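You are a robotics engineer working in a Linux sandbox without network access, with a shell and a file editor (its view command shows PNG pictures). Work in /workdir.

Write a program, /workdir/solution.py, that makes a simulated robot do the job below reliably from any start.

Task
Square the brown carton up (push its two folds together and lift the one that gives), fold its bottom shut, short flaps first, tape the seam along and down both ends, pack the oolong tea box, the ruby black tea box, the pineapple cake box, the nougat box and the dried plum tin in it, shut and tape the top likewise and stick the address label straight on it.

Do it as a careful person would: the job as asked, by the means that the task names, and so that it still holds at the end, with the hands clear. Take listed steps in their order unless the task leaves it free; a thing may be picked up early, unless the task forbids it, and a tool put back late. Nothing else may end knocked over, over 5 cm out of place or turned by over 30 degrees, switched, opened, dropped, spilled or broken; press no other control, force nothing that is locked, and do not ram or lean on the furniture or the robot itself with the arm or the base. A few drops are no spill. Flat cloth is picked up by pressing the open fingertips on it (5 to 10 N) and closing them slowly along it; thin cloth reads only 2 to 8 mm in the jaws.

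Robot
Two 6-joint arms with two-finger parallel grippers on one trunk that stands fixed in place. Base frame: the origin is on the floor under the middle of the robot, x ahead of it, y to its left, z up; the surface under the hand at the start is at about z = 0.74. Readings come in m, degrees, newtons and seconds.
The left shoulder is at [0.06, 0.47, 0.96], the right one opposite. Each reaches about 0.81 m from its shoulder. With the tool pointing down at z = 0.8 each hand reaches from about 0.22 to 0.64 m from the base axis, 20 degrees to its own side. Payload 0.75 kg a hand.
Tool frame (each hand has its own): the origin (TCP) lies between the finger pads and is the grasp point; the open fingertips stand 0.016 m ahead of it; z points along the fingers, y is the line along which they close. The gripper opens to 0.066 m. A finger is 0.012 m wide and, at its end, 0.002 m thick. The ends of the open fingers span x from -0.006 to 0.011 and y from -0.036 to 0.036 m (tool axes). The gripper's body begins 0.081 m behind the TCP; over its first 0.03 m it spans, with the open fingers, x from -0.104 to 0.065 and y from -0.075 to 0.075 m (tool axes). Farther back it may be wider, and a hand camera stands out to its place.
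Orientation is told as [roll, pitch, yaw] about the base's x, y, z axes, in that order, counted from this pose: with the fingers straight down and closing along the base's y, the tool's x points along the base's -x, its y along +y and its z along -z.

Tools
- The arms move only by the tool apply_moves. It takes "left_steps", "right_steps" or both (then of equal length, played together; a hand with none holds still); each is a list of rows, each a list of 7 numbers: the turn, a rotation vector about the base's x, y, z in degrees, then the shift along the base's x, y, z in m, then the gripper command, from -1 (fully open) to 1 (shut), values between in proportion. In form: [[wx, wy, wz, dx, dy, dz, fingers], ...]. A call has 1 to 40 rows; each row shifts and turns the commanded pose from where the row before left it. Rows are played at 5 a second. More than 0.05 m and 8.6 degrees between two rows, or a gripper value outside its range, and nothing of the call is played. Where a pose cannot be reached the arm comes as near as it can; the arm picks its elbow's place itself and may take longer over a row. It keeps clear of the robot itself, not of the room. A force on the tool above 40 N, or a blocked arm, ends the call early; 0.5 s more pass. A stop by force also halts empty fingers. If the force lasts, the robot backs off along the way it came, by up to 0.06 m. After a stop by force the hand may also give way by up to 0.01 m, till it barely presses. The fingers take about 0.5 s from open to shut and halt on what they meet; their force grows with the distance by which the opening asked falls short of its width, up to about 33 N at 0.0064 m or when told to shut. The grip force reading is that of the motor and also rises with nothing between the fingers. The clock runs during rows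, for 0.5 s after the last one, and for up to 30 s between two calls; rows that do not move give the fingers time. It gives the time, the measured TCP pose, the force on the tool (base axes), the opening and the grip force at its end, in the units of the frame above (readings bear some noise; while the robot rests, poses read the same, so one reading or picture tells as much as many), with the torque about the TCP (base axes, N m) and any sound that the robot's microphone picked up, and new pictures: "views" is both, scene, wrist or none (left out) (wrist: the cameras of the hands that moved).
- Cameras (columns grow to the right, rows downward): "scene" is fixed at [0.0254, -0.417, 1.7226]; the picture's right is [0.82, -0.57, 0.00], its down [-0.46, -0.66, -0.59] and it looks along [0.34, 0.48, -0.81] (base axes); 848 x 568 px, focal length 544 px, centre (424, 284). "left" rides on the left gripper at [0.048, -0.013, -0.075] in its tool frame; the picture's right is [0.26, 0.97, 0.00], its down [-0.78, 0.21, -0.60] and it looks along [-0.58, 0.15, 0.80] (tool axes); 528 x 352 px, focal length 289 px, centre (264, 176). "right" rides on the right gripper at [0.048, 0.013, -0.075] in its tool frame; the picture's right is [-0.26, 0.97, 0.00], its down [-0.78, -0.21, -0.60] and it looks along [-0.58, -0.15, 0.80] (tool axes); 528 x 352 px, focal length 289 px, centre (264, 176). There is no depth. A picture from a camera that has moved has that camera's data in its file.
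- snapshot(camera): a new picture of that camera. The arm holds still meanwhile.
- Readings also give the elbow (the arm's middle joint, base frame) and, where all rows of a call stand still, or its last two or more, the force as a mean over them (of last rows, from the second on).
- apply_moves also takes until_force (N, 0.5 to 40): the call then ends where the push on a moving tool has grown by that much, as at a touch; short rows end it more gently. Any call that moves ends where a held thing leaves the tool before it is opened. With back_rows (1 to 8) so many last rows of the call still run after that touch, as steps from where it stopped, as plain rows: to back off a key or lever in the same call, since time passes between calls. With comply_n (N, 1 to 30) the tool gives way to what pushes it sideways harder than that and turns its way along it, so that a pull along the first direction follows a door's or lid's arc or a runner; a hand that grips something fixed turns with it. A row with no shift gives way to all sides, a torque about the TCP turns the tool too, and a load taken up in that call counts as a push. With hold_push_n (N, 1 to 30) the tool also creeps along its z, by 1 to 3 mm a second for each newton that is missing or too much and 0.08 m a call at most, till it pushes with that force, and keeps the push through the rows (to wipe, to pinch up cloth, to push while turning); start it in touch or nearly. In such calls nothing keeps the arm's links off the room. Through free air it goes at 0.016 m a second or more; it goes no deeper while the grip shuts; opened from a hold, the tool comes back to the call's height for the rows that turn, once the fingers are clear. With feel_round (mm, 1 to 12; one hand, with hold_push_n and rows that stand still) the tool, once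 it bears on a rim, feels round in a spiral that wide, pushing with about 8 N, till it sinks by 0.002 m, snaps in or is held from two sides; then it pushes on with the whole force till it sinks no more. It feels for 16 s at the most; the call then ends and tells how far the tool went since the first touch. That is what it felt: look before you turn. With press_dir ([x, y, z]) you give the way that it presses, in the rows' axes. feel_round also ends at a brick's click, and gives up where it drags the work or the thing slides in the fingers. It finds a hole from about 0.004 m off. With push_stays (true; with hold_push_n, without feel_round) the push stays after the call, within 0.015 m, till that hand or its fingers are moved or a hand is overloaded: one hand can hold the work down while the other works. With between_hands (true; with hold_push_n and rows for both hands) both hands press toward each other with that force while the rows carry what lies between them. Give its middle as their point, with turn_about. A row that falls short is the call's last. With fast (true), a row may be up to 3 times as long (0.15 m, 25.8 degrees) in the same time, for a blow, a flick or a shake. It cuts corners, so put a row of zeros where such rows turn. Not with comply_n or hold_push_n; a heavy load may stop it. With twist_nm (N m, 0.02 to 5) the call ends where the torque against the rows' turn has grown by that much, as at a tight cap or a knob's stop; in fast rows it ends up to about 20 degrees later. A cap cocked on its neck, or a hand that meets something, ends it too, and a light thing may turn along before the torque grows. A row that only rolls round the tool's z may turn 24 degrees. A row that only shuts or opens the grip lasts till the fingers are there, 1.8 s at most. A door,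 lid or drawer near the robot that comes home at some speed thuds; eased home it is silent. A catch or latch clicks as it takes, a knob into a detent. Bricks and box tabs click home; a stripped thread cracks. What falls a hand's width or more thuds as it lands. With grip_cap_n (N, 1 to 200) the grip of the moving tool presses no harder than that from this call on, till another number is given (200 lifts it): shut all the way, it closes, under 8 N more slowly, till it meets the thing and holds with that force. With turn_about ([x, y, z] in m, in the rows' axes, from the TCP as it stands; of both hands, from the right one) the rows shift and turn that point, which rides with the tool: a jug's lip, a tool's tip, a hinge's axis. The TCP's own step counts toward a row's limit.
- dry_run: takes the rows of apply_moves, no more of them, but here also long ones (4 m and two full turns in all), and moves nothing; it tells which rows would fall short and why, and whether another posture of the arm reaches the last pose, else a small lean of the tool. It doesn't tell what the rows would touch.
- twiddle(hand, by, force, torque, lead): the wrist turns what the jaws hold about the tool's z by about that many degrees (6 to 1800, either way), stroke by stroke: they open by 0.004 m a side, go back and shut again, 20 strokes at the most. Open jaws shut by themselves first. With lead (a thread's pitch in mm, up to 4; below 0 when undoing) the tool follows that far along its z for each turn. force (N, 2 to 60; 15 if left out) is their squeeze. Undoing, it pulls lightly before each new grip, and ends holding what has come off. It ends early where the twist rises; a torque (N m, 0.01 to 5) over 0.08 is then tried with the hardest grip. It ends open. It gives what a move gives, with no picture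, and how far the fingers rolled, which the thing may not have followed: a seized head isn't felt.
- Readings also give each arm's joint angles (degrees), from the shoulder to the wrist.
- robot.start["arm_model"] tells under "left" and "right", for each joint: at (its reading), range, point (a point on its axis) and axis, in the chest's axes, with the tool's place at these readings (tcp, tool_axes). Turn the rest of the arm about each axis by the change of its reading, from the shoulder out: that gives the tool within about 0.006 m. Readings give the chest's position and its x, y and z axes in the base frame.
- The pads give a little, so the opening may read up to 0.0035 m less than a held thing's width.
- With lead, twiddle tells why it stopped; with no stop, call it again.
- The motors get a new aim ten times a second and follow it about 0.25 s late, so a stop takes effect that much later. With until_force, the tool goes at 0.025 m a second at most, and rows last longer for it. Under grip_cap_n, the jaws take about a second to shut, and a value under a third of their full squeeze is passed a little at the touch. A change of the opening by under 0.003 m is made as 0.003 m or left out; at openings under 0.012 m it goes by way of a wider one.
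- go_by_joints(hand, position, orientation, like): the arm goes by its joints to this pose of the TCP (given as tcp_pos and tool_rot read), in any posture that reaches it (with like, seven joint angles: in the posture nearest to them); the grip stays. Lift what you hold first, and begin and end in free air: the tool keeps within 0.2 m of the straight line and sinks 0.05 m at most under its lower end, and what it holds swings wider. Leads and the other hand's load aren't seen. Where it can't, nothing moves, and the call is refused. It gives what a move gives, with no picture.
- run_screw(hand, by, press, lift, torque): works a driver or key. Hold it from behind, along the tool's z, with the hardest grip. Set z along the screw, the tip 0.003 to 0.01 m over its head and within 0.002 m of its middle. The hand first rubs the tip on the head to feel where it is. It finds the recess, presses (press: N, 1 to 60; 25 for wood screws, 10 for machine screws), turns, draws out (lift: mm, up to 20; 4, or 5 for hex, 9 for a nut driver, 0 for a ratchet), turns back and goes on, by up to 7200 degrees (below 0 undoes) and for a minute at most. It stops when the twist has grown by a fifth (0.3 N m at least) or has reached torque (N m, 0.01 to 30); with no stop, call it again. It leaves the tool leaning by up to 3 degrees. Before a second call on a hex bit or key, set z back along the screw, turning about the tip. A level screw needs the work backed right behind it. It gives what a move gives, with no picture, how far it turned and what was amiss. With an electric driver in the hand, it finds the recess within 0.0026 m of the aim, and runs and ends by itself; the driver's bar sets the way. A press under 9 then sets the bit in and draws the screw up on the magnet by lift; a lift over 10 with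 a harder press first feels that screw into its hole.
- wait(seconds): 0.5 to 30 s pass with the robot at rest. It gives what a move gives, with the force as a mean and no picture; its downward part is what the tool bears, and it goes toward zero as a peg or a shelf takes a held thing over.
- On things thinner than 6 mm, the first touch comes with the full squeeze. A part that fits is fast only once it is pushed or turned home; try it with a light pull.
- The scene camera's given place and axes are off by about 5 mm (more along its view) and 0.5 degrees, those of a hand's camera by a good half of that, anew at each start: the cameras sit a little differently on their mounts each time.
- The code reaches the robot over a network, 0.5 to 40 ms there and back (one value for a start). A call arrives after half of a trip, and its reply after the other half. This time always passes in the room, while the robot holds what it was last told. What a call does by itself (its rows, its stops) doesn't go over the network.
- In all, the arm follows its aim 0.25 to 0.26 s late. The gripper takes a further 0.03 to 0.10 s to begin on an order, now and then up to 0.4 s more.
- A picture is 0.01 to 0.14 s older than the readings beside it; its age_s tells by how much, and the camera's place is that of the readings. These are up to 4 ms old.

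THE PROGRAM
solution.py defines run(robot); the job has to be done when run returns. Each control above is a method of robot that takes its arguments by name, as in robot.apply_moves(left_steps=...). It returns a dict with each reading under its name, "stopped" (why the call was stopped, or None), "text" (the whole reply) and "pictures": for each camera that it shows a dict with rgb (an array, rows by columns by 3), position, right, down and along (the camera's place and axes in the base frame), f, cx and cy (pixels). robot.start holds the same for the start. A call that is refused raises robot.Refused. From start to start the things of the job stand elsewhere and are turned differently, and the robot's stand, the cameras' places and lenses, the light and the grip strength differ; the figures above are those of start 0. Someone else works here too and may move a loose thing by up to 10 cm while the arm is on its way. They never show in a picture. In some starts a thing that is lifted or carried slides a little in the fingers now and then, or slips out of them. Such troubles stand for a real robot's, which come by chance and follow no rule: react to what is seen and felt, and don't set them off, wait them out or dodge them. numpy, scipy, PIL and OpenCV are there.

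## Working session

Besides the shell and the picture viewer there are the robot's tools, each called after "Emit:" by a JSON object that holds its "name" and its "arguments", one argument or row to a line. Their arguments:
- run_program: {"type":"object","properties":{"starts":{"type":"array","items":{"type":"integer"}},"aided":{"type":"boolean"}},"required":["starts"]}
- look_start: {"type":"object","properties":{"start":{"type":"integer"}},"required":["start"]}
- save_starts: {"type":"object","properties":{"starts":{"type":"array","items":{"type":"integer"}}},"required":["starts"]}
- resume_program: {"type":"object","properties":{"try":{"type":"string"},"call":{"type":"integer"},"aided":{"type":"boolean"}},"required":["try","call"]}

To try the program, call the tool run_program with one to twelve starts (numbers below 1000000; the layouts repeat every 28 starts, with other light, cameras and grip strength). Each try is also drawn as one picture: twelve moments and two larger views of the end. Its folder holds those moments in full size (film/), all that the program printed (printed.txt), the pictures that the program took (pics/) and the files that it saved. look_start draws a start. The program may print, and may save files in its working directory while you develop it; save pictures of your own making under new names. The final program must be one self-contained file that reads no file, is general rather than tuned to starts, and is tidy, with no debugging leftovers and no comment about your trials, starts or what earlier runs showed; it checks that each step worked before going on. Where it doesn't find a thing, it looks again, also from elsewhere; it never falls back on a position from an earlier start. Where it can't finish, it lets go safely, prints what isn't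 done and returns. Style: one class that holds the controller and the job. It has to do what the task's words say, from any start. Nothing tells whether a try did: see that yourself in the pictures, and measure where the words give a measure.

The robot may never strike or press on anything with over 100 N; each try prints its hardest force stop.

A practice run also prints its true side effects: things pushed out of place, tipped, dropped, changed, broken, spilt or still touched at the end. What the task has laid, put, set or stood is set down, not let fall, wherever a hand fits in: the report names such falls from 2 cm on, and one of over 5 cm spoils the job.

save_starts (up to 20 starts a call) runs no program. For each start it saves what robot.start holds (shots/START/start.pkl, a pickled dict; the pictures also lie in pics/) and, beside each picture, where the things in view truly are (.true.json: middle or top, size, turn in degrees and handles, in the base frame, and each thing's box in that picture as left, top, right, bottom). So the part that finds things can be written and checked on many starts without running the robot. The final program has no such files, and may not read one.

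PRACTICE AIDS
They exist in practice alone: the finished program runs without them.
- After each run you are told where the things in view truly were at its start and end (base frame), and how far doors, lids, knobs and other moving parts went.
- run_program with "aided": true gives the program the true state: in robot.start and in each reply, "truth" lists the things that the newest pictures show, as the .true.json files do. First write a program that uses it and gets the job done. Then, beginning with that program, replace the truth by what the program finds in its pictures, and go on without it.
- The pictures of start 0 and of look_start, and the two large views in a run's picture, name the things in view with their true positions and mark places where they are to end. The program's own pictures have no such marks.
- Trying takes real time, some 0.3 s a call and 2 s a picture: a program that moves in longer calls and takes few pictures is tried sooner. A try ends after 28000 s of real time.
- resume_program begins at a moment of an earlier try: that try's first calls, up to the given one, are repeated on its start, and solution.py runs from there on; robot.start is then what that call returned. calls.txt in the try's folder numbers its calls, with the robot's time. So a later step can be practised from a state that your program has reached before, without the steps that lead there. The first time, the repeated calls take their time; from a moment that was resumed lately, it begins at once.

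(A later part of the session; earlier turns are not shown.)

```bash
cd /workdir && cat src/e_fold.py
```

```text
    # ------------------------------------------------------------------ the job: folding the flaps

    def holding(self, x=0.0, height=0.0, azimuth=-90):
        """The left hand's pose with a fingertip on each long flap."""
        return self.box @ tip((x, 0.06, self.top() + height), bearing(azimuth, 28), -Z)

    def wedging(self, x=0.0, y=0.0, z=0.0):
        """The left hand's pose, or so far from it, with a fingertip on the right short flap and a finger's back on the left one."""
        return self.box @ shift(0.04 + x, y - 0.017, self.top() - 0.032 + z) @ turn(Y, -12) @ tip((0, 0, 0), bearing(-90, 65), -X)

    def fold_short_flaps(self):
        """Folds both short flaps in at once. The left hand stays on them."""
        def short(hand, inward, height, lean):
            point = (0, SIDE[hand] * (HALF_LENGTH - inward), self.top() + height)
            return self.box @ tip(point, bearing(-90 * SIDE[hand], 90 - lean), -X)

        sweep = [(-0.085, 0.114, 45), (-0.085, 0.014, 45), (-0.045, 0.026, 45), (-0.01, 0.046, 30), (0.03, 0.046, 22),
                 (0.04, 0.019, 22), (0.04, -0.018, 22), (0.036, -0.046, 22)]
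        paths = {hand: [short(hand, *stop) for stop in sweep] for hand in HANDS}
        self.opening.update(left=0, right=0)
        self.travel(**paths)
        self.move(**{hand: paths[hand][1] for hand in HANDS})
        self.settle(*HANDS)
        self.move(**{hand: paths[hand][2:] for hand in HANDS}, speed=0.06, dwell=5)
        self.move([short("left", 0.04, -0.006, 22), short("left", 0.04, 0.054, 15)],
                  [short("right", 0.04, -0.018, 30), short("right", 0.04, -0.018, 48)])
        self.opening["left"] = OPEN
        self.move(left=self.wedging(y=0.015, z=0.075))
        self.move(left=[self.wedging(y=0.015, z=0.03), self.wedging()], speed=0.05)
        self.move(right=[short("right", 0, 0.024, 50), short("right", -0.04, 0.064, 50)])

    def bending(self, hand, angle, out=0.0, down=0.0):
        """The pose that pinches a long flap from its end: the back one for the left hand, the front one for the right."""
        side = SIDE[hand]
        hinge = self.box @ shift(x=side * (HALF_WIDTH + CARD / 2), z=self.top() - 0.0025 - down) @ turn(Y, -side * angle)
        return hinge @ tool((0, side * (0.096 + out), 0.056), bearing(-90 * side, 17), side * Z)

    def bend_flap(self, hand, start, end):
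        path = [self.bending(hand, start, 0.06), self.bending(hand, start)]
        path += [self.bending(hand, angle, down=0.003) for angle in np.linspace(start, end, 9)]
        self.opening[hand] = 0.045
        self.travel(**{hand: path + [self.bending(hand, 76)]})
        self.move(**{hand: path[1]}, speed=0.08)
        self.jaws(**{hand: 0}, grip_cap_n=200)
        if not 0.0008 < self.width(hand) < 0.012:
            raise Trouble("the fingers missed a long flap")
        self.move(**{hand: path[2:]}, speed=0.05, dwell=3)

    def fold_long_flaps(self):
        """Bends the long flaps in with a pinch, as the light carton would slide off a push. The left hand stays on them."""
        def pushing(angle, y=0.0):
            x, z = apply(turn(Y, -angle), (0.006, 0, 0.051))[::2]
            return self.box @ shift(y=y) @ inverse(self.box) @ self.holding(HALF_WIDTH + 0.025 + x, z - 0.0025, -105)

        self.bend_flap("right", self.flaps[0], 36)
        self.move(left=[self.wedging(0.015, 0.005, 0.03), self.wedging(0.01, 0.04, 0.12), self.wedging(0.01, 0.16, 0.12)])
        self.move(right=[self.bending("right", angle, down=0.003) for angle in (60, 76)], speed=0.05)
        self.bend_flap("left", self.flaps[2], 78)
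        self.move(left=[self.bending("left", angle) for angle in (58, 38)], speed=0.06)
        self.jaws(left=0.04)
        self.move(left=[self.bending("left", 30, 0.06), pushing(10, 0.09), pushing(10)])
        self.move(left=[*map(pushing, (28, 45, 60)), self.holding(0, 0.022), self.holding(0, 0.016)], speed=0.05)
        self.jaws(right=0.008)
        self.move(right=self.bending("right", 78, 0.07), speed=0.06)
        self.move(self.holding(0, -0.008), shift(0, -0.03, 0.08) @ self.bending("right", 45, 0.07), speed=0.08)
        self.flaps = np.full(4, 90.0)
        self.see_carton(self.looks(vec(*self.box[:2, 3], self.top() - 0.03), ["right"]))
        if min(self.flaps[0], self.flaps[2]) < 75:
            raise Trouble("the flaps did not fold shut")

    # ------------------------------------------------------------------ the job: taping

    def in_hand(self, swivel=None, play=0.0):
        """The gun's pose in the right hand. It swivels between the pads, and tilts by the jaws' play."""
        swivel = self.swivel if swivel is None else swivel
        return turn(Y, -swivel - 90) @ turn(Z, play) @ pose(-GRIP - self.slid)

    def see_gun_in_hand(self):
        """Shows the gun to the cameras, beside the carton, and finds how it sits in the fingers."""
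        def shape(p):
            return gun(self.where("right") @ turn(Y, -p[0] - 90) @ turn(Z, p[1]) @ pose(-GRIP - (p[2], 0, p[3])))

        def looks():
            for y, slope in ((-0.21, 45), (-0.19, 35), (-0.23, 55)):
                self.move(right=self.rolling(y, 0.06, slope), dwell=2)
                yield [self.view(camera) for camera in (*HANDS, "scene")]

        if self.width("right") < 0.012:
            raise Trouble("the tape gun has slipped out")
        found = self.locate("tape gun in the hand", looks(), ["red", "amber"], shape,
                            (self.swivel, 0, *self.slid[::2]), (7, 3, 0.012, 0.005), within=2, least=0.28)
        self.swivel, self.slid = found[0], vec(found[2], 0, found[3])

    def leaning(self, rest, bank, swivel, height=0.0):
        """The right hand's pose while the gun is raised from its resting pose about its nose; bank 90 is flat."""
        return shift(z=height) @ rest @ turn_about(NOSE, Y, 90 - bank) @ inverse(self.in_hand(swivel))

    def take_gun(self):
        """Grips the lying gun's handle and lets the gun swivel under its weight until it hangs ahead of the fingers."""
        self.slid, rest = np.zeros(3), self.gun_home
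        rest = self.see_gun(self.looks(apply(rest, (-0.16, 0.04, 0)), ["right"], 0.33), rest)
        self.opening["right"] = OPEN
        self.travel(right=[self.leaning(rest, 90, 90, 0.1), self.leaning(rest, 32, -3)])
        for _ in range(3):
            self.move(right=self.leaning(rest, 90, 90, 0.06))
            self.settle("right")
            seen, before = self.see_gun(iter([[self.view("right"), self.view("scene")]]), rest), rest
            rest = seen
            if np.linalg.norm(apply(seen, GRIP) - apply(before, GRIP)) < 0.01:
                break
        self.move(right=self.leaning(rest, 90, 90), speed=0.05)
        self.jaws(right=0, grip_cap_n=200)
        if not 0.012 < self.width("right") < 0.028:
            raise Trouble("the fingers missed the tape gun")
        self.move(right=[self.leaning(rest, bank, 1.6 * bank - 54) for bank in (75, 60, 45, 32)], speed=0.08)
        self.move(right=self.leaning(rest, 32, -3, 0.12))
        hanging, tilt = self.aim("right"), 20
        self.swivel, self.slid = -29, vec(-0.02, 0, -0.012)
        for _ in range(3):
            self.move(right=hanging @ turn(Y, -tilt), spin=20)
            self.see_gun_in_hand()
            if self.swivel < -25:
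                break
            tilt += self.swivel + 30

    def put_gun_back(self):
        self.slid[2] = 0
        self.move(right=self.leaning(self.gun_home, 15, self.swivel, 0.08))
        self.move(right=[self.leaning(self.gun_home, 15 + 75 * k, self.swivel + (80 - self.swivel) * k, 0.002)
                         for k in np.linspace(0, 1, 6)], speed=0.07)
        self.jaws(right=OPEN)
        self.move(right=shift(z=0.1) @ self.aim("right"), speed=0.08)

    def rolling(self, y, height, slope, play=0.0, box=None):
        """The right hand's pose with the roller's axis there over the seam, and the gun's nose sloping down to the left."""
        axes = np.column_stack([bearing(90, slope), bearing(90, slope - 90), X])
        return ((self.box if box is None else box) @ pose((0, y, self.top() + height), axes)
                @ inverse(self.in_hand(play=play)))

    def tack(self):
        """Joins the long flaps with a short strip, so that the left hand is free."""
        self.move(right=self.rolling(0.005, 0.04, 50))
        self.move(right=[self.rolling(0.005, 0.025, 50), self.rolling(0.005, ROLLER - 0.015, 50),
                         self.rolling(-0.085, ROLLER - 0.015, 50)], speed=0.04)
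        self.move(right=[self.rolling(-0.09, 0.03, 50), self.rolling(-0.23, 0.06, 50)], speed=0.06)
        self.move(left=shift(z=0.07) @ self.aim("left"), speed=0.05)

    def push_box(self, place):
        """Pushes the shut carton to the right by its left end."""
        def behind(box, gap, height):
            return box @ tip((0, END + gap, self.top() + height), bearing(-90, 35), -Z)

        self.opening["left"] = OPEN
        self.move([behind(self.box, 0.03, 0.05), behind(self.box, 0.025, -0.05)], self.rolling(-0.21, 0.06, 45, box=place))
        self.move(left=[behind(self.box, 0.006, -0.05), behind(place, 0.004, -0.05)], speed=0.05)
        self.move(left=[behind(place, 0.025, -0.05), behind(place, 0.04, 0.06)])
        self.box = place
        self.see_carton(self.looks(vec(*place[:2, 3], self.top() - 0.03), ["left"]), 6)
        self.see_gun_in_hand()

    def steadying(self, height):
        return self.box @ tip((-0.055, 0.06, self.top() + height), bearing(-35, 35), -Z) @ turn(Z, 45) @ shift(y=0.011)

    def strip(self, back):
        """Rolls tape up the left end, along the seam and down the right end, pushes the carton back, and cuts."""
        self.opening["left"] = 0.02
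        self.travel(left=[self.steadying(0.05), self.steadying(0)])
        self.move(left=self.steadying(-0.009), speed=0.03)
        self.move(right=[self.rolling(0, 0.05, 45), self.rolling(END + 0.035, 0.04, 45)])
        wall, deck = END + ROLLER, ROLLER
        self.move(right=[self.rolling(END + 0.032, 0, 50), self.rolling(END + 0.03, -0.037, 68)])
        self.move(right=self.rolling(wall - 0.012, -0.037, 82, PLAY), speed=0.02, spin=5)
        self.move(right=[self.rolling(wall - 0.012, -0.005, 72, PLAY), self.rolling(wall - 0.008, 0.008, 60, PLAY),
                         self.rolling(END - 0.005, deck + 0.002, 50, PLAY), self.rolling(END - 0.012, deck - 0.01, 50, PLAY)],
                  speed=0.02, spin=15)
        self.move(right=[self.rolling(0, deck - 0.012, 45, PLAY), self.rolling(0.012 - END, deck - 0.012, 38, PLAY)], speed=0.04)
        self.move(right=[self.rolling(0.01 - END, deck + 0.006, 38), self.rolling(-wall - 0.008, deck + 0.006, 32),
                         self.rolling(-wall - 0.006, -0.008, 29)], speed=0.03, spin=8)
        self.move(right=[self.rolling(0.01 - wall, -0.012, 27, -PLAY), self.rolling(0.01 - wall, -0.048, 27, -PLAY)],
                  speed=0.02, spin=6)
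        self.box = self.box @ shift(y=back)
        self.move(self.steadying(-0.009), self.rolling(0.01 - wall, -0.048, 27, -PLAY), speed=0.05)
        self.move(right=self.rolling(0.01 - wall, -0.048, 58, -PLAY), spin=10)
        self.move(right=self.rolling(-wall - 0.02, -0.048, 40, -3), spin=15)
        self.move([shift(-0.03, 0.05, 0.06) @ self.aim("left"), shift(-0.03, 0.15, 0.12) @ self.aim("left")],
                  [self.rolling(-wall - 0.04, -0.03, 40), self.rolling(-wall - 0.06, 0.05, 50)], speed=0.08)

    def taping_place(self):
        def box(y):
            return placed(self.edge + 0.1, y, 0)

        return box(easiest("right", np.arange(-0.04, -0.17, -0.01),
                           lambda y: [self.rolling(END - 0.005, -0.037, 82, PLAY, box(y)), self.rolling(END + 0.035, 0.04, 45, 0, box(y))]))
```

```bash
cd /workdir && cat solution.py && cat dev/run.py && cat dev/sim.py && cat show.sh dev/vf.py dev/draw.py
```

```text
import sys; sys.path.insert(0,'/workdir/dev')
from run import *
def run(robot):
    place=Job.folding_place
    def push(b):
        p=b.taping_place();log('# place',I(p[:2,3]*1000));b.push_box(p)
    def gunhome(b):
        if not hasattr(b,'gun_home'): b.gun_home=placed(.630,-.266,3,.769)
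        b.take_gun()
    drive(robot,[('ready',Job.get_ready),('opened',Job.open_out),('stood',Job.stand_up),('square',lambda b:b.overbend(143,place(b))),
      ('short',Job.fold_short_flaps),('folded',Job.fold_long_flaps),('gun',gunhome),('tack',Job.tack),('pushed',push),('strip',lambda b:b.strip(place(b)[1,3]-b.box[1,3])),('gunback',Rig.put_gun_back)],dict(gun=0,tack=2,pushed=2,strip=3,gunback=2))
"""dev harness around the final-style Job"""
import sys,os,pickle,time,glob,traceback
sys.path.insert(0,'/workdir/dev')
import built
from dev import *
_fit=built.fit
class Rig(Dev):
    def __init__(s,robot,state=None):
        super().__init__(robot,state);s.quiet=False;built.fit=s.fit;s.nf=0
    def fit(s,views,colours,shape,guess,spread,*a,**k):
        t=time.time();p,q,sd=_fit(views,colours,shape,guess,spread,*a,**k);s.nf+=1
        U=np.where(np.array(spread)<.3,1000,1)*np.ones(len(p));U[4:]=np.where(np.array(spread)[4:]<.09,1000,1)
        log(f'   fit{s.nf} {colours[0]} n{len(views)} {I(p*U)} q{q:.2f} sd{I(sd*U)}')
        pickle.dump(dict(views=views if len(views)<15 else views[-9:],colours=colours,parts=shape(p),start=shape(np.array(guess,float)),p=p,guess=guess,spread=spread,truth=s.truth,by=sys._getframe(2).f_code.co_name),open(f'fit{s.nf:03d}.pkl','wb'))
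        if s.truth: s.tell()
        return p,q,sd
    def locate(s,name,looks,colours,shape,guess,spread,*a,**k):
        if FAKE:
            next(iter(looks));return np.array(s.robot.answer(s,name,guess),float)
        return super().locate(name,looks,colours,shape,guess,spread,*a,**k)
    def view(s,camera):
        if FAKE: return dict(camera=camera)
        return super().view(camera)
    def see_gun_in_hand(s):
        super().see_gun_in_hand()
        if not FAKE and s.truth: s.gin=s.in_hand();log('   in hand',I(s.gin[:3,3]*1000));s.armed=1;s.B=s.box;s.see()
    def put_gun_back(s):
        s.armed=0;super().put_gun_back()
    def tell(s):
        c=s.call;s.call=lambda *a,**k:None
        try: s.see()
        finally: del s.call
    def move(s,*a,**k):
        fr=sys._getframe(1)
        try: super().move(*a,**k)
        finally:
            if s.verbose and not FAKE and fr.f_code.co_name!='travel':
                s.st(f'{fr.f_code.co_name}',[h for h in HANDS if k.get(h) is not None])
                if s.verbose>1: s.B=getattr(s,'box',None);s.see(pic=s.verbose>2)
    def swing(s,h,q):
        if FAKE: s.robot.notes.append(f'swing {h[0]} {sys._getframe(2).f_code.co_name}')
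        elif s.verbose: log('  swing',h,I(q))
        super().swing(h,q)
def drive(robot,steps,verbose=1):
    """steps: list of (name, function of the job); resumes after the last saved one"""
    b=None;done=-1
    if robot.start['time_s']>1:
        f=find(robot);b=Rig(robot,f);name=f.split('/st_')[1];done=[n for n,_ in steps].index(name)
    b=b or Rig(robot)
    for k,(n,f) in enumerate(steps):
        if k<=done: continue
        b.verbose=verbose.get(n,0) if isinstance(verbose,dict) else verbose
        try: f(b)
        except Exception as e:
            log('FAILED',n,repr(e)[:300],'line',[x.lineno for x in traceback.extract_tb(e.__traceback__) if 'built' in x.filename]);b.see(pic=True);return b
        b.save(n)
    return b
"""kinematic stand-in over all layouts: python3 dev/sim.py [layout indices]"""
import sys,os
os.environ['FAKE']='1';sys.path.insert(0,'/workdir/dev');sys.path.insert(0,'/workdir')
os.makedirs('/tmp/fk',exist_ok=True);os.chdir('/tmp/fk')
from run import *
import run as R
for n in('FRICTION','FRICTION_PER_NM','SAG_PER_NM'): setattr(built,n,np.zeros(6))
START=pickle.load(open('/workdir/shots/0/start.pkl','rb'));MOUNT=pickle.load(open('/workdir/runs/059_start0/survey.pkl','rb'))['mount']
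LAY=[(.47,.155,0),(.42,.205,0),(.47,.205,1),(.52,.155,0),(.52,.155,1),(.42,.055,1),(.47,.005,0),(.47,.005,1),(.42,.105,0)]
class Sim:
    class Refused(Exception): pass
    def __init__(s,cx,cy,v):
        s.cx,s.cy,s.v=cx,cy,v;s.start={k:x for k,x in START.items() if k!='pictures'};s.notes=[];s.worst={};s.t=0;s.job=None;s.calls=0
    def bind(s,job):
        s.job=job;s.q={h:job.plan[h].copy() for h in HANDS};s.T={h:job.sent[h].copy() for h in HANDS}
    def out(s):
        r=dict(s.start,text='',stopped=None,time_s=s.t);s.calls+=1
        st=[];f=sys._getframe()
        while f: st.append(f.f_code.co_name);f=f.f_back
        held=.019 if any('gun' in n or n in('tack','strip') for n in st) else .051 if any('pack' in n for n in st) else .0005 if any('label' in n for n in st) else .003
        for h in HANDS:
            r[h+'_tcp_pos']=s.T[h][:3,3];r[h+'_tool_rot']=Rotation.from_matrix(s.T[h][:3,:3]@DOWN[:3,:3].T).as_euler('xyz',degrees=True)
            r[h+'_joint angles']=np.insert(s.q[h]*Job.joint_signs(h),2,0);r[h+'_gripper_width']=max(s.job.opening[h],held)
        return r
    def check(s,h,room):
        f=sys._getframe(2)
        while f.f_code.co_name in('call','play','move','travel','settle','jaws','swing','glide','looks','locate','through') : f=f.f_back
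        if f.f_code.co_name not in('survey',): room=min(room,abs(s.q[h][4])-2)
        w=s.T[h][:3,3]-HAND*s.T[h][:3,2]
        k=f'{f.f_code.co_name}:{f.f_lineno}{h[0]}'
        if room<4 and room<s.worst.get(k,(99,))[0]: s.worst[k]=(round(room),I(s.q[h]))
        if w[0]<s.cx-.21+.03 and w[2]<.868: s.worst[k+'low']=(0,I(w*1000))
    def apply_moves(s,**k):
        for h in HANDS:
            for w in k.get(h+'_steps') or []:
                s.T[h]=advanced(s.T[h],np.array(w[:6]));qs,room=follow(h,s.q[h],[s.T[h]]);s.q[h]=qs[0];s.check(h,room)
        s.t+=.5+.2*len(k.get('left_steps') or k['right_steps']);return s.out()
    def go_by_joints(s,hand,position,orientation,like):
        s.T[hand]=pose(position,Rotation.from_euler('xyz',orientation,degrees=True).as_matrix()@DOWN[:3,:3]);s.q[hand]=np.delete(like,2)*Job.joint_signs(hand);s.t+=4
        s.check(hand,follow(hand,s.q[hand],[s.T[hand]])[1]);return s.out()
    def wait(s,seconds): s.t+=seconds;return s.out()
    def snapshot(s,**k): return s.out()
    def answer(s,job,name,guess):
        cx,cy,v=s.cx,s.cy,s.v;by=sys._getframe(2).f_code.co_name
        if name=='carton' and by=='get_ready': return cx,cy,0
        if 'in the hand' in name: return guess
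        if 'edge' in name: return [cx-.21]
        if name=='tape gun': return (cx+(-.015,.03)[v]-.083,cy-(.35,.40)[v]-(.02,.032)[v],(2,10)[v])
        if name=='label' and by!='check_label': return (cx+(-.035,.04)[v]-.026,cy-.54,(15,-13)[v])
        if name in built.__dict__.get('GOODS',{}):
            B=placed(cx+(-.03,.01)[v],cy+(.23,.28)[v],(15,-19)[v]);o=dict(zip(built.GOODS,((.1,.047),(.1,-.047),(-.015,.047),(-.015,-.047),(-.112,0))))[name]
            return (*apply(B,(*o,0))[:2],yaw_of(B))
        return guess
if __name__=='__main__':
    import solution
    Rig.calibrate=lambda s,v:s.mount.update(MOUNT);Rig.save=lambda s,n:None;Rig.see=lambda *a,**k:None
    init=Rig.__init__
    def new(s,robot,state=None): init(s,robot,state);robot.bind(s)
    Rig.__init__=new
    for i in map(int,sys.argv[1:]) if sys.argv[1:] else range(len(LAY)):
        r=Sim(*LAY[i]);msgs=[];R.log=lambda *a:msgs.append(' '.join(map(str,a)));solution.run(r)
        print(i,LAY[i],'%.0fs'%r.t,r.calls,'calls',r.worst,[m for m in msgs if 'FAIL' in m or m.startswith('#')],len(r.notes),'swings',r.notes if sys.argv[1:] else '')
#!/bin/bash
# show.sh x0 y0 x1 y1 cols width : log + cropped montage of newest run's scene pictures
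cd /workdir; d=$(ls -d runs/* | tail -1); echo $d; cut -c1-${CW:-250} $d/out.txt; tail -${PT:-4} $d/printed.txt
python3 - "$@" <<P
import sys,glob
from PIL import Image,ImageDraw
x0,y0,x1,y1,cols,w=map(int,sys.argv[1:7]);fs=sorted(glob.glob('$d/p[0-9]*.png'));h=w*(y1-y0)//(x1-x0)
M=Image.new('RGB',(w*cols,h*max(1,-(-len(fs)//cols))))
for i,f in enumerate(fs):
    im=Image.open(f);im=im.crop((x0,y0,x1,y1)).resize((w,h),Image.LANCZOS) if 'scene' in f else im.resize((w,min(h,w*2//3)),Image.LANCZOS)
    ImageDraw.Draw(im).text((3,3),f.split('/')[-1],fill=(255,255,0));M.paste(im,(w*(i%cols),h*(i//cols)))
M.save('v/m.png')
P
"""vf.py run fitnumbers... [e] : overlays of saved fits"""
import sys,glob;sys.path.insert(0,'/workdir/dev')
from draw import *
d=glob.glob(f'/workdir/runs/{sys.argv[1]}*')[0];ims=[];ev='e' in sys.argv
for n in [a for a in sys.argv[2:] if a.isdigit()]:
    f=pickle.load(open(f'{d}/fit{int(n):03d}.pkl','rb'));overlay(f['views'],f['parts'],f['colours'] if ev else None,add=ims,w=int(os.environ.get('W',330)),pad=int(os.environ.get('PAD',25)))
sheet(ims,int(os.environ.get('C',4)))
from dev import *
from PIL import ImageDraw
def overlay(views,parts,colours=None,w=350,cols=4,out='/workdir/v/m.png',pad=25,add=None):
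    ims=add if add is not None else []
    for v in views:
        m=silhouette(v,parts)
        if m.sum()<30: continue
        ys,xs=np.nonzero(m);cx,cy=(xs.min()+xs.max())/2,(ys.min()+ys.max())/2;r=max(np.ptp(xs),np.ptp(ys))/2+pad;k=w/(2*r)
        A=np.array([[k,0,(r-cx)*k],[0,k,(r-cy)*k]])
        srcs=[v['rgb']]+([np.uint8(np.dstack([evidence(v,colours)]*3)*100+120)] if colours else [])
        for src in srcs:
            im=cv2.warpAffine(src,A,(w,w),flags=cv2.INTER_CUBIC);px,hs=outlines(v,parts)
            for h in hs: cv2.polylines(im,[np.int32((px[h]@A[:,:2].T+A[:,2])*16)],True,(0,80,255),1,cv2.LINE_AA,4)
            ims.append(im)
    if add is None: sheet(ims,cols,out)
    return ims
def sheet(ims,cols=4,out='/workdir/v/m.png'):
    h,w=ims[0].shape[:2];M=np.zeros((h*-(-len(ims)//cols),w*cols,3),np.uint8)
    for i,im in enumerate(ims): M[h*(i//cols):h*(i//cols+1),w*(i%cols):w*(i%cols+1)]=im
    Image.fromarray(M).save(out)
```

```bash
cd /workdir && cat dev/steps.py && cat dev/truth.py && ls shots runs | head -120
```

```text
from dev import *
L=.1135
def turnover(b,goal):
    W=.02;b.opening.update(left=W,right=W)
    def grab(h,C,a,gap):
        s=SIDE[h]
        T=turn(Z,42*s)@tip((0,0,0),(0,-s,0),Z)
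        T=pose(-T[:3,1]*(W/2+.002)*np.sign(T[1,1]*-s))@T
        return C@turn(Y,50+a)@shift(y=s*(L+gap))@T
    B=b.box();pen=.010
    for z0,z1,B1 in((.848,.8185,B),(.8185,.8105,goal)):
        C=B@shift(z=z0);D=B1@shift(z=z1-.002);d=difference(B,B1)
        P={h:[grab(h,C,0,-pen)]+[grab(h,advanced(B,d*a/90)@shift(z=.895),a,-pen) for a in range(0,91,10)]+[grab(h,D,90,-pen)] for h in HANDS}
        if z0>.84:
            for h in HANDS: b.reach(h,shift(z=.08)@grab(h,C,0,.04),[grab(h,C,0,.025)]+P[h])
        b.go(**{h:grab(h,C,0,.02) for h in HANDS});b.settle(*HANDS)
        b.go('squeeze',**{h:P[h][0] for h in HANDS},speed=.03)
        b.go('turn',**{h:P[h][1:] for h in HANDS},speed=.06,spin=25);b.see()
        b.go(**{h:[grab(h,D,90,.02)] for h in HANDS},speed=.05)
        if z0>.84: b.go(**{h:[grab(h,B@shift(z=.85),a,.025) for a in range(90,-1,-15)] for h in HANDS})
    b.go('up',**{h:[shift(z=.16)@grab(h,D,90,.04)] for h in HANDS});b.see()
def splay(b,B):
    Hh=.845
    b.opening.update(left=OPEN,right=OPEN)
    short=lambda h,d,z:B@tip((0,SIDE[h]*(.11-d),Hh+z),(0,-SIDE[h]*cos(62),-sin(62)),-Z)
    for h in HANDS: b.reach(h,short(h,.035,.13),[short(h,-.052,-.025)])
    path=((.03,.058),(-.02,.05),(-.045,.025),(-.052,-.012))
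    b.go('short',**{h:[short(h,d,z) for d,z in path] for h in HANDS},speed=.06,dwell=8);b.see()
    b.go('up',**{h:[short(h,-.055,.04),short(h,-.055,.11)] for h in HANDS});b.see()
    lng=lambda h,d,z:B@tip((SIDE[h]*(.075-d),SIDE[h]*.005,Hh+z),(0,-SIDE[h]*cos(45),-sin(45)),-Z)
    b.opening.update(left=0,right=0)
    b.go('over',**{h:lng(h,.03,.11) for h in HANDS})
    b.go('long',**{h:[lng(h,d,z) for d,z in path] for h in HANDS},speed=.06,dwell=8);b.see()
    b.go('up',**{h:[lng(h,-.055,.04),lng(h,-.055,.11),shift(0,SIDE[h]*.2,0)@lng(h,0.075,.15)] for h in HANDS});b.see()
GOODS=[('oolong tea box',.038,.043,-.050),('ruby black tea box',.038,.043,.050),('pineapple cake box',.034,-.042,-.069),('nougat box',.034,-.042,.005),('dried plum tin',.038,-.040,.074)]
def pack(b,B0,caps):
    for (name,h,x,y),cap in zip(GOODS,caps):
        B=B0 if FAKE else upright(b);t=b.truth[name];c=vec(*t['centre']);A=pose(c)@turn(Z,wrap(t['yaw']+90,180))
        lean=17*min(1,abs(y)/.05+.4);side=1 if y>.02 else -1
        held=pose((0,0,h/2-.006))@turn(Y,-lean)@DOWN
        pick=A@held
        yh=np.clip(y,-.035,.052);tilt=-17*np.sign(x)
        def at(x1,y,z): return B@shift(x1,y,.7475+z)@turn_about((-.026*np.sign(x),0,0),Y,tilt)@shift(z=h/2)@turn(Z,90*side)@held
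        route=[shift(z=.16)@pick,at(0,yh,.15),at(x*.5,yh,.05),at(x,y,.02),at(x,y,-.001)]
        b.opening['left']=OPEN
        b.reach('left',shift(z=.15)@pick,[pick]+route);b.see()
        b.go(left=shift(z=.035)@pick);b.settle('left')
        b.go('down',left=pick,speed=.06)
        b.jaws(left=0,grip_cap_n=cap);b.st('grip',['left']);log(b.reading['left_grasp_force'])
        b.go(left=route[0]);b.see()
        b.go('carry',left=route[1],spin=35);b.see()
        b.go('in',left=route[2:],speed=.06);b.see()
        b.jaws(left=b.width('left')+.009);b.see()
        b.go('out',left=[at(x,y,.03),at(x*.5,yh,.06),at(0,yh,.15)],speed=.08);b.see()
    b.go('away',left=shift(0,.2,.03)@b.aim('left'));b.see(pic=True)
def bearing(azimuth,pitch): return vec(cos(azimuth)*cos(pitch),sin(azimuth)*cos(pitch),-sin(pitch))
def hold_pose(B,H,n=0,z=0,az=0): return B@tip((n,.06,H+z),bearing(-90-az,28),-Z)
def close(b,B,H,start,pic=True):
    S=H-.006
    def short(h,d,z,lean):
        s=SIDE[h];return B@tip((0,s*(.11-d),S+z),bearing(-90*s,90-lean),-X)
    first=[(-.085,.02,45),(-.045,.032,45)] if start<-30 else [(-.04,.05,30)]
    path=first+[(-.01,.052,30),(.03,.052,22),(.04,.025,22),(.04,-.012,22),(.036,-.04,22)]
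    P={h:[short(h,*p) for p in path] for h in HANDS}
    b.opening.update(left=0,right=0)
    for h in HANDS: b.reach(h,shift(z=.10)@P[h][0],P[h])
    b.go('out',**{h:P[h][0] for h in HANDS});b.settle(*HANDS)
    b.go('short',**{h:P[h][1:] for h in HANDS},speed=.06,dwell=5);b.see()
    wedge=lambda y,z:B@tip((.035,y,S+z),bearing(-90,85),-X)
    b.go('rise',left=[short('left',.04,0,22),short('left',.04,.06,15)],right=[short('right',.04,-.012,30),short('right',.04,-.012,48)]);b.see()
    b.opening['left']=OPEN
    b.go('above',left=wedge(.018,.065))
    b.go('wedge',left=[wedge(.018,-.016),wedge(0,-.02)],speed=.05);b.see(pic=pic)
    def arc(t,r=.052,off=.007): return .0768-r*sin(t)+off*cos(t),H-.0025+r*cos(t)+off*sin(t)
    def front(t,r=.05,off=.006,dz=0):
        n,z=arc(t,r,off);return B@tip((-n,-.06,z+dz),bearing(70,30),-Z)@turn(Z,ROLL)@shift(y=.011)
    b.go('leave',right=[short('right',0,.03,50),short('right',-.04,.07,50)]);b.see()
    P=[front(t) for t in np.arange(start-10,76,15)]+[front(90,off=-.005)]
    out=B@shift(x=-.03,y=-.09)@inverse(B)@P[0];b.opening['right']=.02
    b.reach('right',shift(z=.08)@out,[out]+P)
    b.go('front',right=[out,B@shift(x=-.03)@inverse(B)@P[0]]);b.see()
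    b.go('front',right=P[:-3],speed=.05);b.see(pic=pic)
    b.go('flat',right=P[-3:],speed=.05);b.see(pic=pic)
    b.go('unwedge',left=wedge(0,.11));b.see()
    W=.04;b.opening['left']=W
    def back(t,r=.052,off=.006):
        n,z=arc(t,r,off);return hold_pose(B,0,n+W/2+.003,z,18 if t<70 else 9*(t<85))
    P=[back(t) for t in np.arange(start-10,76,15)]+[back(90,off=.003)]
    out=B@shift(x=.02,y=.02)@inverse(B)@P[0]
    b.reach('left',shift(z=.11)@out,[out]+P)
    b.go('back',left=out);b.see()
    b.go('back',left=P[:-3],speed=.05);b.see(pic=pic)
    b.go('back',left=P[-3:],speed=.05);b.see()
    b.go('slide',left=[hold_pose(B,H,0,.001),hold_pose(B,H,0,-.004)],speed=.05);b.see(pic=pic)
    b.go('free',right=[front(90,dz=.03),B@shift(y=-.15)@inverse(B)@front(90,dz=.1)]);b.see(pic=pic)
ROLL=45

def boxnow(b,H,fake):
    if FAKE: return fake
    t=b.truth['brown carton'];B=turn(Z,t['yaw']+90);c=vec(*t['centre'])+.0768*B[:3,0]*(1 if H>.9 else -1)
    return shift(c[0],c[1],0)@B
def slip(g,p):
    w=g[:3,2];p0=np.degrees(np.arcsin(g[1,0]));a=turn(w,1)@g
    return turn(w,(p-p0)*np.sign(a[1,0]-g[1,0]))@g
def beta_of(g): return np.degrees(np.arctan2(-g[0,0],g[2,0]))
def take_gun(b):
    t=b.truth[GUN];home=pose(t['centre'])@turn(Z,t['yaw'])@pose(-GC);b.home=home
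    pick=home@pose(GH+(.01,0,0))@turn(Y,-48)@DOWN
    b.opening['right']=OPEN
    up=shift(-.03,0,.11)@pick;b.swing('right',postures('right',up)[0][0]);b.st('above',['right'])
    b.go(right=shift(-.02,0,.03)@pick);b.settle('right')
    b.go('down',right=pick,speed=.05);b.jaws(right=0,grip_cap_n=200);b.st('grip',['right'])
    g=inverse(pick)@home;b.gin=g;b.armed=1
    nose=(0.008,0,-.029)
    def lay(bank,be,dz=0): return shift(z=dz)@home@turn_about(nose,Y,90-bank)@inverse(turn(Y,42-be)@g)
    b.go('raise',right=[lay(k,k-48) for k in(75,60,45,32)]+[lay(32,-16,.05)],speed=.08);
    if FAKE: b.gin=turn(Y,58)@g
    b.see()
    be=beta_of(b.gin)
    if be>-23: b.go('tilt',right=b.aim('right')@turn(Y,-(be+26)),spin=15)
    if FAKE: b.gin=turn(Y,68)@g
    b.see()
def put_gun(b):
    g=b.gin;be=beta_of(g);nose=(0.008,0,-.029);home=b.home
    def lay(bank,be1,dz=0): return shift(z=dz)@home@turn_about(nose,Y,90-bank)@inverse(turn(Y,be-be1)@slip(g,0))
    b.go('hang',right=[lay(25,be,.06)]);b.see()
    b.go('lay',right=[lay(25+65*k,be+(42-be)*k,.002) for k in(0,.25,.5,.75,1)],speed=.07);b.see()
    b.jaws(right=OPEN);b.go('off',right=[shift(-.02,0,.10)@b.aim('right')],speed=.08);b.armed=0;b.see()
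def tape(b,B,H,place,back):
    R=.012;b.B=B
    g0=slip(b.gin,0)
    G=lambda y,z,phi,p:b.B@gunframe((0,y,z),phi)@inverse(slip(g0,p))
    b.go('over',right=[G(-.2,H+.06,70,0),G(.005,H+.04,50,0)]);b.see()
    g0=slip(b.gin,0)
    b.go('tack',right=[G(.005,H+.025,50,0),G(.005,H+R-.015,50,0),G(-.085,H+R-.015,50,0)],speed=.04);b.see()
    b.go('snap',right=[G(-.09,H+.03,50,0),G(-.23,H+.06,50,0)],speed=.06);b.see()
    b.go('lift',left=shift(z=.07)@b.aim('left'),speed=.05);b.see(pic=True)
    push=lambda B,y,z:B@tip((0,y,H+z),bearing(-90,35),-Z)
    b.opening['left']=OPEN
    b.go('behind',left=[push(B,L+.03,.05),push(B,L+.025,-.05)],right=shift(y=-.06)@b.aim('right'))
    b.go('push',left=[push(B,L+.006,-.05),push(place,L+.004,-.05)],speed=.05);b.see()
    b.go('off',left=[push(place,L+.025,-.05),push(place,L+.04,.06)]);b.see(pic=True)
    B=b.B=boxnow(b,H,place)
    hold=lambda z:B@tip((-.055,.06,z),bearing(-35,35),-Z)@turn(Z,HROLL)@shift(y=.011*np.sign(HROLL))
    b.opening['left']=.02
    b.reach('left',hold(H+.05),[hold(H)]);b.go('hold',left=hold(H-.009),speed=.03);b.see();b.save('hold')
    strip(b,H,back)
def strip(b,H,back):
    R=.012;g0=slip(b.gin,0)
    G=lambda y,z,phi,p:b.B@gunframe((0,y,z),phi)@inverse(slip(g0,p))
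    b.go('over',right=[G(0,H+.05,45,0),G(L+.035,H+.04,45,0)]);b.see();g0=slip(b.gin,0)
    b.go('over',right=[G(L+.032,H,50,0),G(L+.03,H-.037,68,0)]);b.see()
    b.go('in',right=G(L+R-.012,H-.037,82,6.5),speed=.02,spin=5);b.see()
    b.go('up',right=G(L+R-.012,H-.005,72,6.5),speed=.02);b.see()
    b.go('corner',right=[G(L+R-.008,H+.008,60,6.5),G(L-.005,H+R+.002,50,6.5),G(L-.012,H+R-.01,50,6.5)],speed=.02,spin=15);b.see()
    b.go('top',right=[G(0,H+R-.012,45,6.5),G(-L+.012,H+R-.012,38,6.5)],speed=.04);b.see()
    b.go('ease',right=G(-L+.010,H+R+.006,38,0),speed=.03,spin=8);b.see(pic=True)
    b.go('corner',right=[G(-L-R-.008,H+R+.006,35,0),G(-L-R-.006,H-.008,35,0)],speed=.03);b.see(pic=True)
    b.go('wall',right=[G(-L-R+.012,H-.012,35,-6.5)],speed=.02,spin=6);b.see(pic=True)
    b.go('down',right=G(-L-R+.012,H-.042,35,-6.5),speed=.02);b.see(pic=True)
    b.go('cut',right=G(-L-R+.010,H-.042,58,-6.5),spin=10);b.see()
    b.go('back',right=G(-L-R-.02,H-.042,40,-3),spin=15);b.see(pic=True)
    b.go('lift',left=[shift(-.03,.05,.06)@b.aim('left'),shift(-.03,.3,.12)@b.aim('left')])
    b.go('push',right=G(-L-R+back,H-.045,40,-6.5),speed=.05);b.see()
    b.go('away',right=[G(-L-R+back-.04,H-.045,40,-6.5),G(-L-R+back-.06,H+.04,50,0)],speed=.08);b.see(pic=True)
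HROLL=45
import json,glob
def truth(s):
    t={}
    for f in glob.glob(f'/workdir/shots/{s}/pics/*.true.json'):
        d=json.load(open(f));d=d if isinstance(d,list) else d.get('things',d)
        t.update({x['name']:x for x in d})
    return t
runs:
000_x
003_start0
004_start0
005_start0
006_start0
007_start0
008_start0
009_start0
010_start0
011_start0
012_start0
013_start0
014_start0
015_start0
016_start0
017_start0
018_start0
019_start0
020_start0
021_start0
022_start0
023_start0
024_start0
025_start0
026_start0
027_start0
028_start0
029_start0
030_start0
031_start0
032_start0
033_start0
034_start0
035_start0
036_start0
037_start0
038_start0
039_start0
040_start0
041_start0
042_start0
043_start0
044_start0
045_start0
046_start0
047_start0
048_start0
049_start0
050_start0
051_start0
052_start0
053_start0
054_start0
055_start0
056_start0
057_start0
058_start0
059_start0
059_start16
059_start23
059_start4
060_start0
061_start0
062_start0
063_start0
064_start0
065_start0
066_start0
067_start0
068_start0
069_start0
070_start0
071_start0
072_start0

shots:
0
1
10
11
12
13
14
15
16
17
18
19
2
20
21
22
23
24
25
26
27
3
4
5
6
7
8
9
```

```bash
cd /workdir && cat dev/dev.py && cat runs/072_start0/out.txt | cut -c1-220 | tail -80; cat runs/072_start0/printed.txt | tail -20
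```

```text
import sys,os,pickle,time
sys.path.insert(0,'/workdir/dev')
from built import *
from PIL import Image
np.set_printoptions(precision=4,suppress=True,linewidth=200)
_out=[]
def log(*a):
    if not _out: _out.append(open('out.txt','w'))
    _out[0].write(' '.join(map(str,a))+'\n');_out[0].flush()
def I(a): return '('+','.join(str(int(round(x))) for x in a)+')'
FAKE=bool(os.environ.get('FAKE'))
GUN='red tape gun';GC=vec(-.1415,.0505,0);GH=vec(-.2346,.0323,0)
class Dev(Job):
    def __init__(s,robot,state=None):
        s.n=0;s.k=0;s.truth={};s.say=None;s.verbose=True
        super().__init__(robot)
        if state:
            d=pickle.load(open(state if state[0]=='/' else f'/workdir/runs/{state}.pkl','rb'));s.__dict__.update(d['job']);s.k=0;s.recs=[]
        s.lg=open('log.txt','w');s.note(robot.start)
    def note(s,r):
        if r.get('truth'): s.truth={**s.truth,**{t['name']:t for t in r['truth']}};s.fresh={t['name'] for t in r['truth']}
    def save(s,name):
        j={k:v for k,v in s.__dict__.items() if k not in('robot','lg','reading','told')}
        pickle.dump(dict(job=j,n=s.n,r={k:v for k,v in s.reading.items() if k!='pictures'},truth=s.truth),open(f'st_{name}.pkl','wb'));log('SAVED',name,'call',s.n)
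    def call(s,name,**kw):
        r=super().call(name,**kw);s.n+=1;s.note(r)
        s.lg.write(f'--- {s.n} {name} { {k:v for k,v in kw.items() if "steps" not in k} }\n{r["text"]}\n');s.lg.flush()
        ex=[l for l in r['text'].split('\n') if 'stopped' in l or 'out of reach' in l or 'sound' in l or 'heard' in l]
        if ex: log(f'  [{s.n}] !!',' | '.join(ex).replace("the force on the tool changed by as much as was asked; the commanded pose now lies on the row's line, as far along as the tool got",'TOUCH')[:220])
        return r
    def rec(s):
        for h in HANDS:
            q=s.joints(h)-s.zero[h];c=follow(h,q,[s.sent[h]])[0][0];T,ax,pt=links(h,q)
            s.__dict__.setdefault('recs',[]).append((h,q,c,np.cross(ax,T[:3,3]-pt)@s.reading[h+'_force']+ax@s.reading[h+'_wrist_torque']))
    def st(s,tag='',hands=HANDS):
        o=f'[{s.n}] {s.reading["time_s"]:.0f}s {tag} '
        for h in hands:
            d=difference(s.aim(h),s.where(h));o+=f"{h[0]}:{I(s.where(h)[:3,3]*1000)} "+(f"q{I(s.plan[h])} m{follow(h,s.plan[h],[s.aim(h)])[1]:.0f} " if FAKE else f"e{I(d[3:]*1000)} r{I(d[:3])} F{I(s.reading[h+'_force'])} w{s.width(h)*1000:.0f} ")
        log(o)
    def go(s,tag=None,**kw):
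        r=s.move(**kw);s.rec()
        if tag is not None: s.st(tag,[h for h in HANDS if kw.get(h) is not None])
        return r
    def pic(s,cam,name=''):
        r=s.call('snapshot',camera=cam);p=r['pictures'][cam];s.k+=1;name=f'p{s.k:02d}_{name}_{cam}'
        Image.fromarray(p['rgb']).save(name+'.png')
        pickle.dump(dict(pic=p,r={k:v for k,v in s.reading.items() if k!='pictures'},truth=r.get('truth'),zero=s.zero),open(name+'.pkl','wb'))
        return p
    def see(s,tag='',pic=False,cam='scene'):
        s.pic(cam) if pic else s.call('snapshot',camera=cam)
        if FAKE: return
        o='';old=s.__dict__.setdefault('told',{})
        for n,t in sorted(s.truth.items()):
            if n not in s.fresh or n==GUN or 'inside' in n: continue
            if 'now' in t:
                if abs(t['now']-old.get(n,90 if 'wall' in n else 0))>1.5: o+=f"{''.join(w[0] for w in n.replace('back','K').split()[2:])}={t['now']:.0f} ";old[n]=t['now']
            elif 'centre' in t:
                v=vec(*t['centre'],t['yaw']/1000,t.get('tilt',0)/1000)
                if n not in old and n!='brown carton': old[n]=v
                if np.abs(v-old.get(n,0)).max()>.0015: o+=f"{n.split()[-2] if 'box' in n else n.split()[-1]}{I(v*1000)} ";old[n]=v
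        o+=s.gunsay() if getattr(s,'armed',0) else ''
        if o: log('     ',tag,o)
    def truebox(s):
        """frame at the table under the standing carton's middle; x toward its back wall"""
        t=s.truth['brown carton'];B=turn(Z,t['yaw']+90);c=vec(*t['centre'])+.0768*B[:3,0]
        return shift(c[0],c[1],0)@B
    def gunpose(s,h='right'):
        t=s.truth[GUN];c=vec(*t['centre']);hd=vec(*t['handles'][0]);T=s.where(h)
        G0=(T@s.gin)[:3,:3] if getattr(s,'gin',None) is not None else np.column_stack([T[:3,2],T[:3,1],-T[:3,0]])
        vr=lambda w:Rotation.from_rotvec(w,degrees=True).as_matrix()
        def f(w):
            G=vr(w)@G0;e=wrap(np.degrees(np.arctan2(G[1,0],G[0,0]))-t['yaw'])
            return np.r_[(G@(GC-GH)-(c-hd))/.0005,(np.degrees(np.arccos(np.clip(G[2,2],-1,1)))-t['tilt'])/.4,e*np.hypot(G[0,0],G[1,0])/.4*(abs(G[2,0])<.9),w/8]
        G=vr(least_squares(f,np.zeros(3)).x)@G0;G=pose((c-G@GC+hd-G@GH)/2,G);s.gin=inverse(T)@G
        return G
    def gunsay(s):
        if FAKE or GUN not in s.fresh: return 'no gun'
        G=s.gunpose();Gi=s.gin;B=getattr(s,'B',np.eye(4));L=inverse(B)@G
        return f"GUN {I(L[:3,3]*1000)} phi={np.degrees(np.arctan2(-L[2,0],L[1,0])):.0f} bank={np.degrees(np.arcsin(L[2,2])):.0f} skew={np.degrees(np.arcsin(-L[1,2])):.0f} | b={np.degrees(np.arctan2(-Gi[0,0],Gi[2,0])):.0f} p={np.degrees(np.arcsin(Gi[1,0])):.1f} in{I(Gi[:3,3]*1000)}"
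    def reach(s,h,goal,then=(),tag='reach'):
        qs,room=follow(h,s.plan[h],subdivide(s.aim(h),[goal,*then]))
        if room>5 and min(abs(q[4]) for q in qs[:len(subdivide(s.aim(h),[goal]))])>10: return s.go(tag,**{h:goal})
        q=max(postures(h,goal)[0],key=lambda q:follow(h,q,subdivide(goal,[goal,*then]))[1]);s.swing(h,q);s.st(tag+' by joints',[h])
def gunframe(p,phi):
    """gun pose in a carton frame for travel toward -y"""
    return pose(p,np.column_stack([vec(0,cos(phi),-sin(phi)),vec(0,sin(phi),cos(phi)),X]))

def upright(b):
    t=b.truth['brown carton inside'];return shift(*t['top'][:2],0)@turn(Z,wrap(t['yaw']+90,180))

def surveyed(robot):
    """Dev with calibration; runs the survey unless resumed right after it"""
    import glob
    if robot.start['time_s']<1:
        b=Dev(robot);views=b.survey();pickle.dump(dict(views=views,mount=b.mount,truth=b.truth),open('survey.pkl','wb'));b.save('surveyed')
    else:
        d=find(robot,'surveyed');b=Dev(robot,d+'/st_surveyed');views=pickle.load(open(f'/workdir/runs/{d}/survey.pkl','rb'))['views']
    if not FAKE: b.calibrate(views)
    return b
def find(robot,name='*'):
    import glob
    for f in sorted(glob.glob(f'/workdir/runs/*/st_{name}.pkl'),reverse=True):
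        r=pickle.load(open(f,'rb')).get('r')
        if r and abs(r['time_s']-robot.start['time_s'])<.3 and all(np.allclose(r[h+'_tcp_pos'],robot.start[h+'_tcp_pos'],atol=3e-4) for h in HANDS):
            return f.split('/')[-2] if name!='*' else f[14:-4]
    raise Exception('no saved state')
   fit1 red n2 (407,-243,2) q0.57 sd(1,0,0)
       carton(310,16,866,-86,90) Kbf=90 fbf=90 lbf=90 rbf=90 
   fit2 red n2 (416,-243,3) q0.42 sd(1,0,0)
   fit3 red n3 (-27,-2,-10,-15) q0.41 sd(0,0,1,1)
   in hand (95,-32,215)
       GUN (10,-222,976) phi=47 bank=1 skew=1 | b=-27 p=-1.3 in(96,-37,217)
SAVED gun call 176
[177] 244s tack r:(382,-100,1150) e(2,4,-9) r(-2,0,0) F(-3,-4,-7) w22 
       GUN (0,0,942) phi=53 bank=1 skew=-0 | b=-26 p=-1.6 in(97,-37,215)
  [179] !! heard: rip, rip, rip
[179] 248s tack r:(386,-191,1122) e(1,2,6) r(1,0,-1) F(3,4,2) w22 
       GUN (2,-66,930) phi=46 bank=1 skew=1 | b=-26 p=3.2 in(97,-18,218)
  [181] !! heard: snap
[181] 252s tack r:(398,-341,1177) e(4,-3,-2) r(0,0,0) F(-3,0,-7) w22 
       GUN (3,-236,972) phi=52 bank=1 skew=-1 | b=-27 p=-1.2 in(95,-36,217)
[183] 254s tack l:(386,92,989) e(-3,-4,-1) r(0,1,-2) F(-1,0,-4) w41 
       GUN (3,-236,974) phi=52 bank=1 skew=-1 | b=-27 p=-1.2 in(95,-36,217)
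SAVED tack call 184
# place (362,-140)
[185] 257s push_box 
       GUN (-45,-373,976) phi=47 bank=1 skew=3 | b=-27 p=-1.4 in(95,-37,217)
[187] 261s push_box l:(360,-14,877) e(-2,-3,-2) r(0,1,-1) F(-3,5,2) w66 
       carton(317,-139,866,-91,90) GUN (-45,-374,977) phi=47 bank=1 skew=3 | b=-27 p=-1.5 in(96,-38,217)
[189] 263s push_box l:(361,23,987) e(0,-2,-3) r(0,0,-1) F(-1,0,-2) w66 
       GUN (-45,-374,977) phi=47 bank=1 skew=3 | b=-27 p=-1.4 in(96,-38,217)
   fit4 card n2 (396,-143,-1,93,92,91,95,90) q0.56 sd(0,1,0,1,5,4,6,6)
       GUN (-45,-374,977) phi=47 bank=1 skew=3 | b=-27 p=-1.4 in(96,-38,217)
[195] 269s looks r:(373,-501,1168) e(1,-6,1) r(-1,-1,0) F(-3,1,-7) w22 
       GUN (3,-220,972) phi=47 bank=1 skew=-1 | b=-27 p=-1.6 in(96,-38,217)
   fit5 red n3 (-27,-1,-10,-14) q0.41 sd(1,0,1,1)
       GUN (3,-220,972) phi=47 bank=1 skew=-1 | b=-27 p=-1.6 in(96,-38,217)
   in hand (96,-32,215)
       GUN (3,-220,972) phi=47 bank=1 skew=-1 | b=-27 p=-1.6 in(96,-38,217)
SAVED pushed call 200
[202] 274s strip l:(343,-77,939) e(1,-6,12) r(-1,-1,-1) F(-1,1,10) w20 
       carton(319,-140,866,-91,90) GUN (5,-220,973) phi=47 bank=1 skew=0 | b=-27 p=-1.4 in(95,-37,218)
[204] 278s strip r:(381,-136,1142) e(-2,1,-5) r(-2,0,0) F(-3,-4,-7) w22 
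       GUN (-4,140,945) phi=48 bank=1 skew=-1 | b=-27 p=-1.5 in(98,-37,215)
[206] 280s strip r:(384,-56,1103) e(0,1,-9) r(-2,0,0) F(-3,-6,-8) w22 
       GUN (-2,133,870) phi=71 bank=1 skew=-2 | b=-27 p=-1.6 in(97,-37,214)
  [208] !! heard: rip
[208] 285s strip r:(378,-19,1112) e(-7,11,-7) r(1,1,0) F(-1,3,-4) w23 
       carton(317,-141,866,-92,90) GUN (-12,126,872) phi=82 bank=0 skew=0 | b=-27 p=5.6 in(99,-9,217)
  [210] !! heard: rip, rip, rip
[210] 294s strip r:(379,-157,1126) e(-2,10,5) r(2,1,-1) F(2,8,2) w23 
       GUN (-5,118,925) phi=49 bank=1 skew=-1 | b=-27 p=5.7 in(100,-8,219)
  [212] !! heard: rip, rip, rip, rip, rip
[212] 301s strip r:(378,-407,1098) e(3,2,10) r(2,0,-1) F(0,3,4) w23 
       GUN (7,-92,930) phi=37 bank=2 skew=-0 | b=-27 p=5.3 in(97,-9,221)
[214] 306s strip r:(374,-466,1054) e(0,-2,2) r(0,-1,0) F(0,0,-2) w22 
       GUN (3,-134,903) phi=31 bank=1 skew=0 | b=-27 p=-2.2 in(98,-40,219)
  [216] !! heard: rip, rip
[216] 311s strip r:(376,-461,1009) e(2,-8,3) r(-2,-3,-1) F(2,-10,-1) w23 
       carton(324,-141,866,-87,90) GUN (14,-121,868) phi=28 bank=2 skew=2 | b=-27 p=-6.3 in(94,-57,218)
[218] 315s strip 
       carton(333,42,866,-82,90) GUN (14,-116,865) phi=28 bank=1 skew=2 | b=-26 p=-6.8 in(95,-58,216)
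  [220] !! heard: snap
[220] 319s strip r:(386,-174,1085) e(5,-2,-2) r(-2,-1,0) F(-3,-9,-4) w23 
       carton(332,47,866,-82,90) GUN (12,-122,862) phi=60 bank=2 skew=2 | b=-26 p=-6.4 in(94,-57,216)
[222] 321s strip r:(380,-260,1043) e(1,5,-3) r(-1,0,0) F(5,2,-4) w23 
       GUN (2,-151,852) phi=45 bank=0 skew=1 | b=-26 p=-6.8 in(94,-58,216)
[224] 325s strip 
       carton(328,52,866,-83,90) GUN (3,-207,948) phi=58 bank=-0 skew=2 | b=-26 p=-6.4 in(94,-57,217)
SAVED strip call 225
[226] 328s put_gun_back r:(601,-235,1050) e(-1,1,-13) r(-1,1,0) F(-6,-4,-7) w22 
[228] 335s put_gun_back r:(393,-245,771) e(0,1,0) r(0,0,0) F(-2,-2,1) w22 
[231] 339s put_gun_back r:(393,-244,872) e(0,2,1) r(0,0,0) F(-1,-1,-3) w66 
SAVED gunback call 232
```

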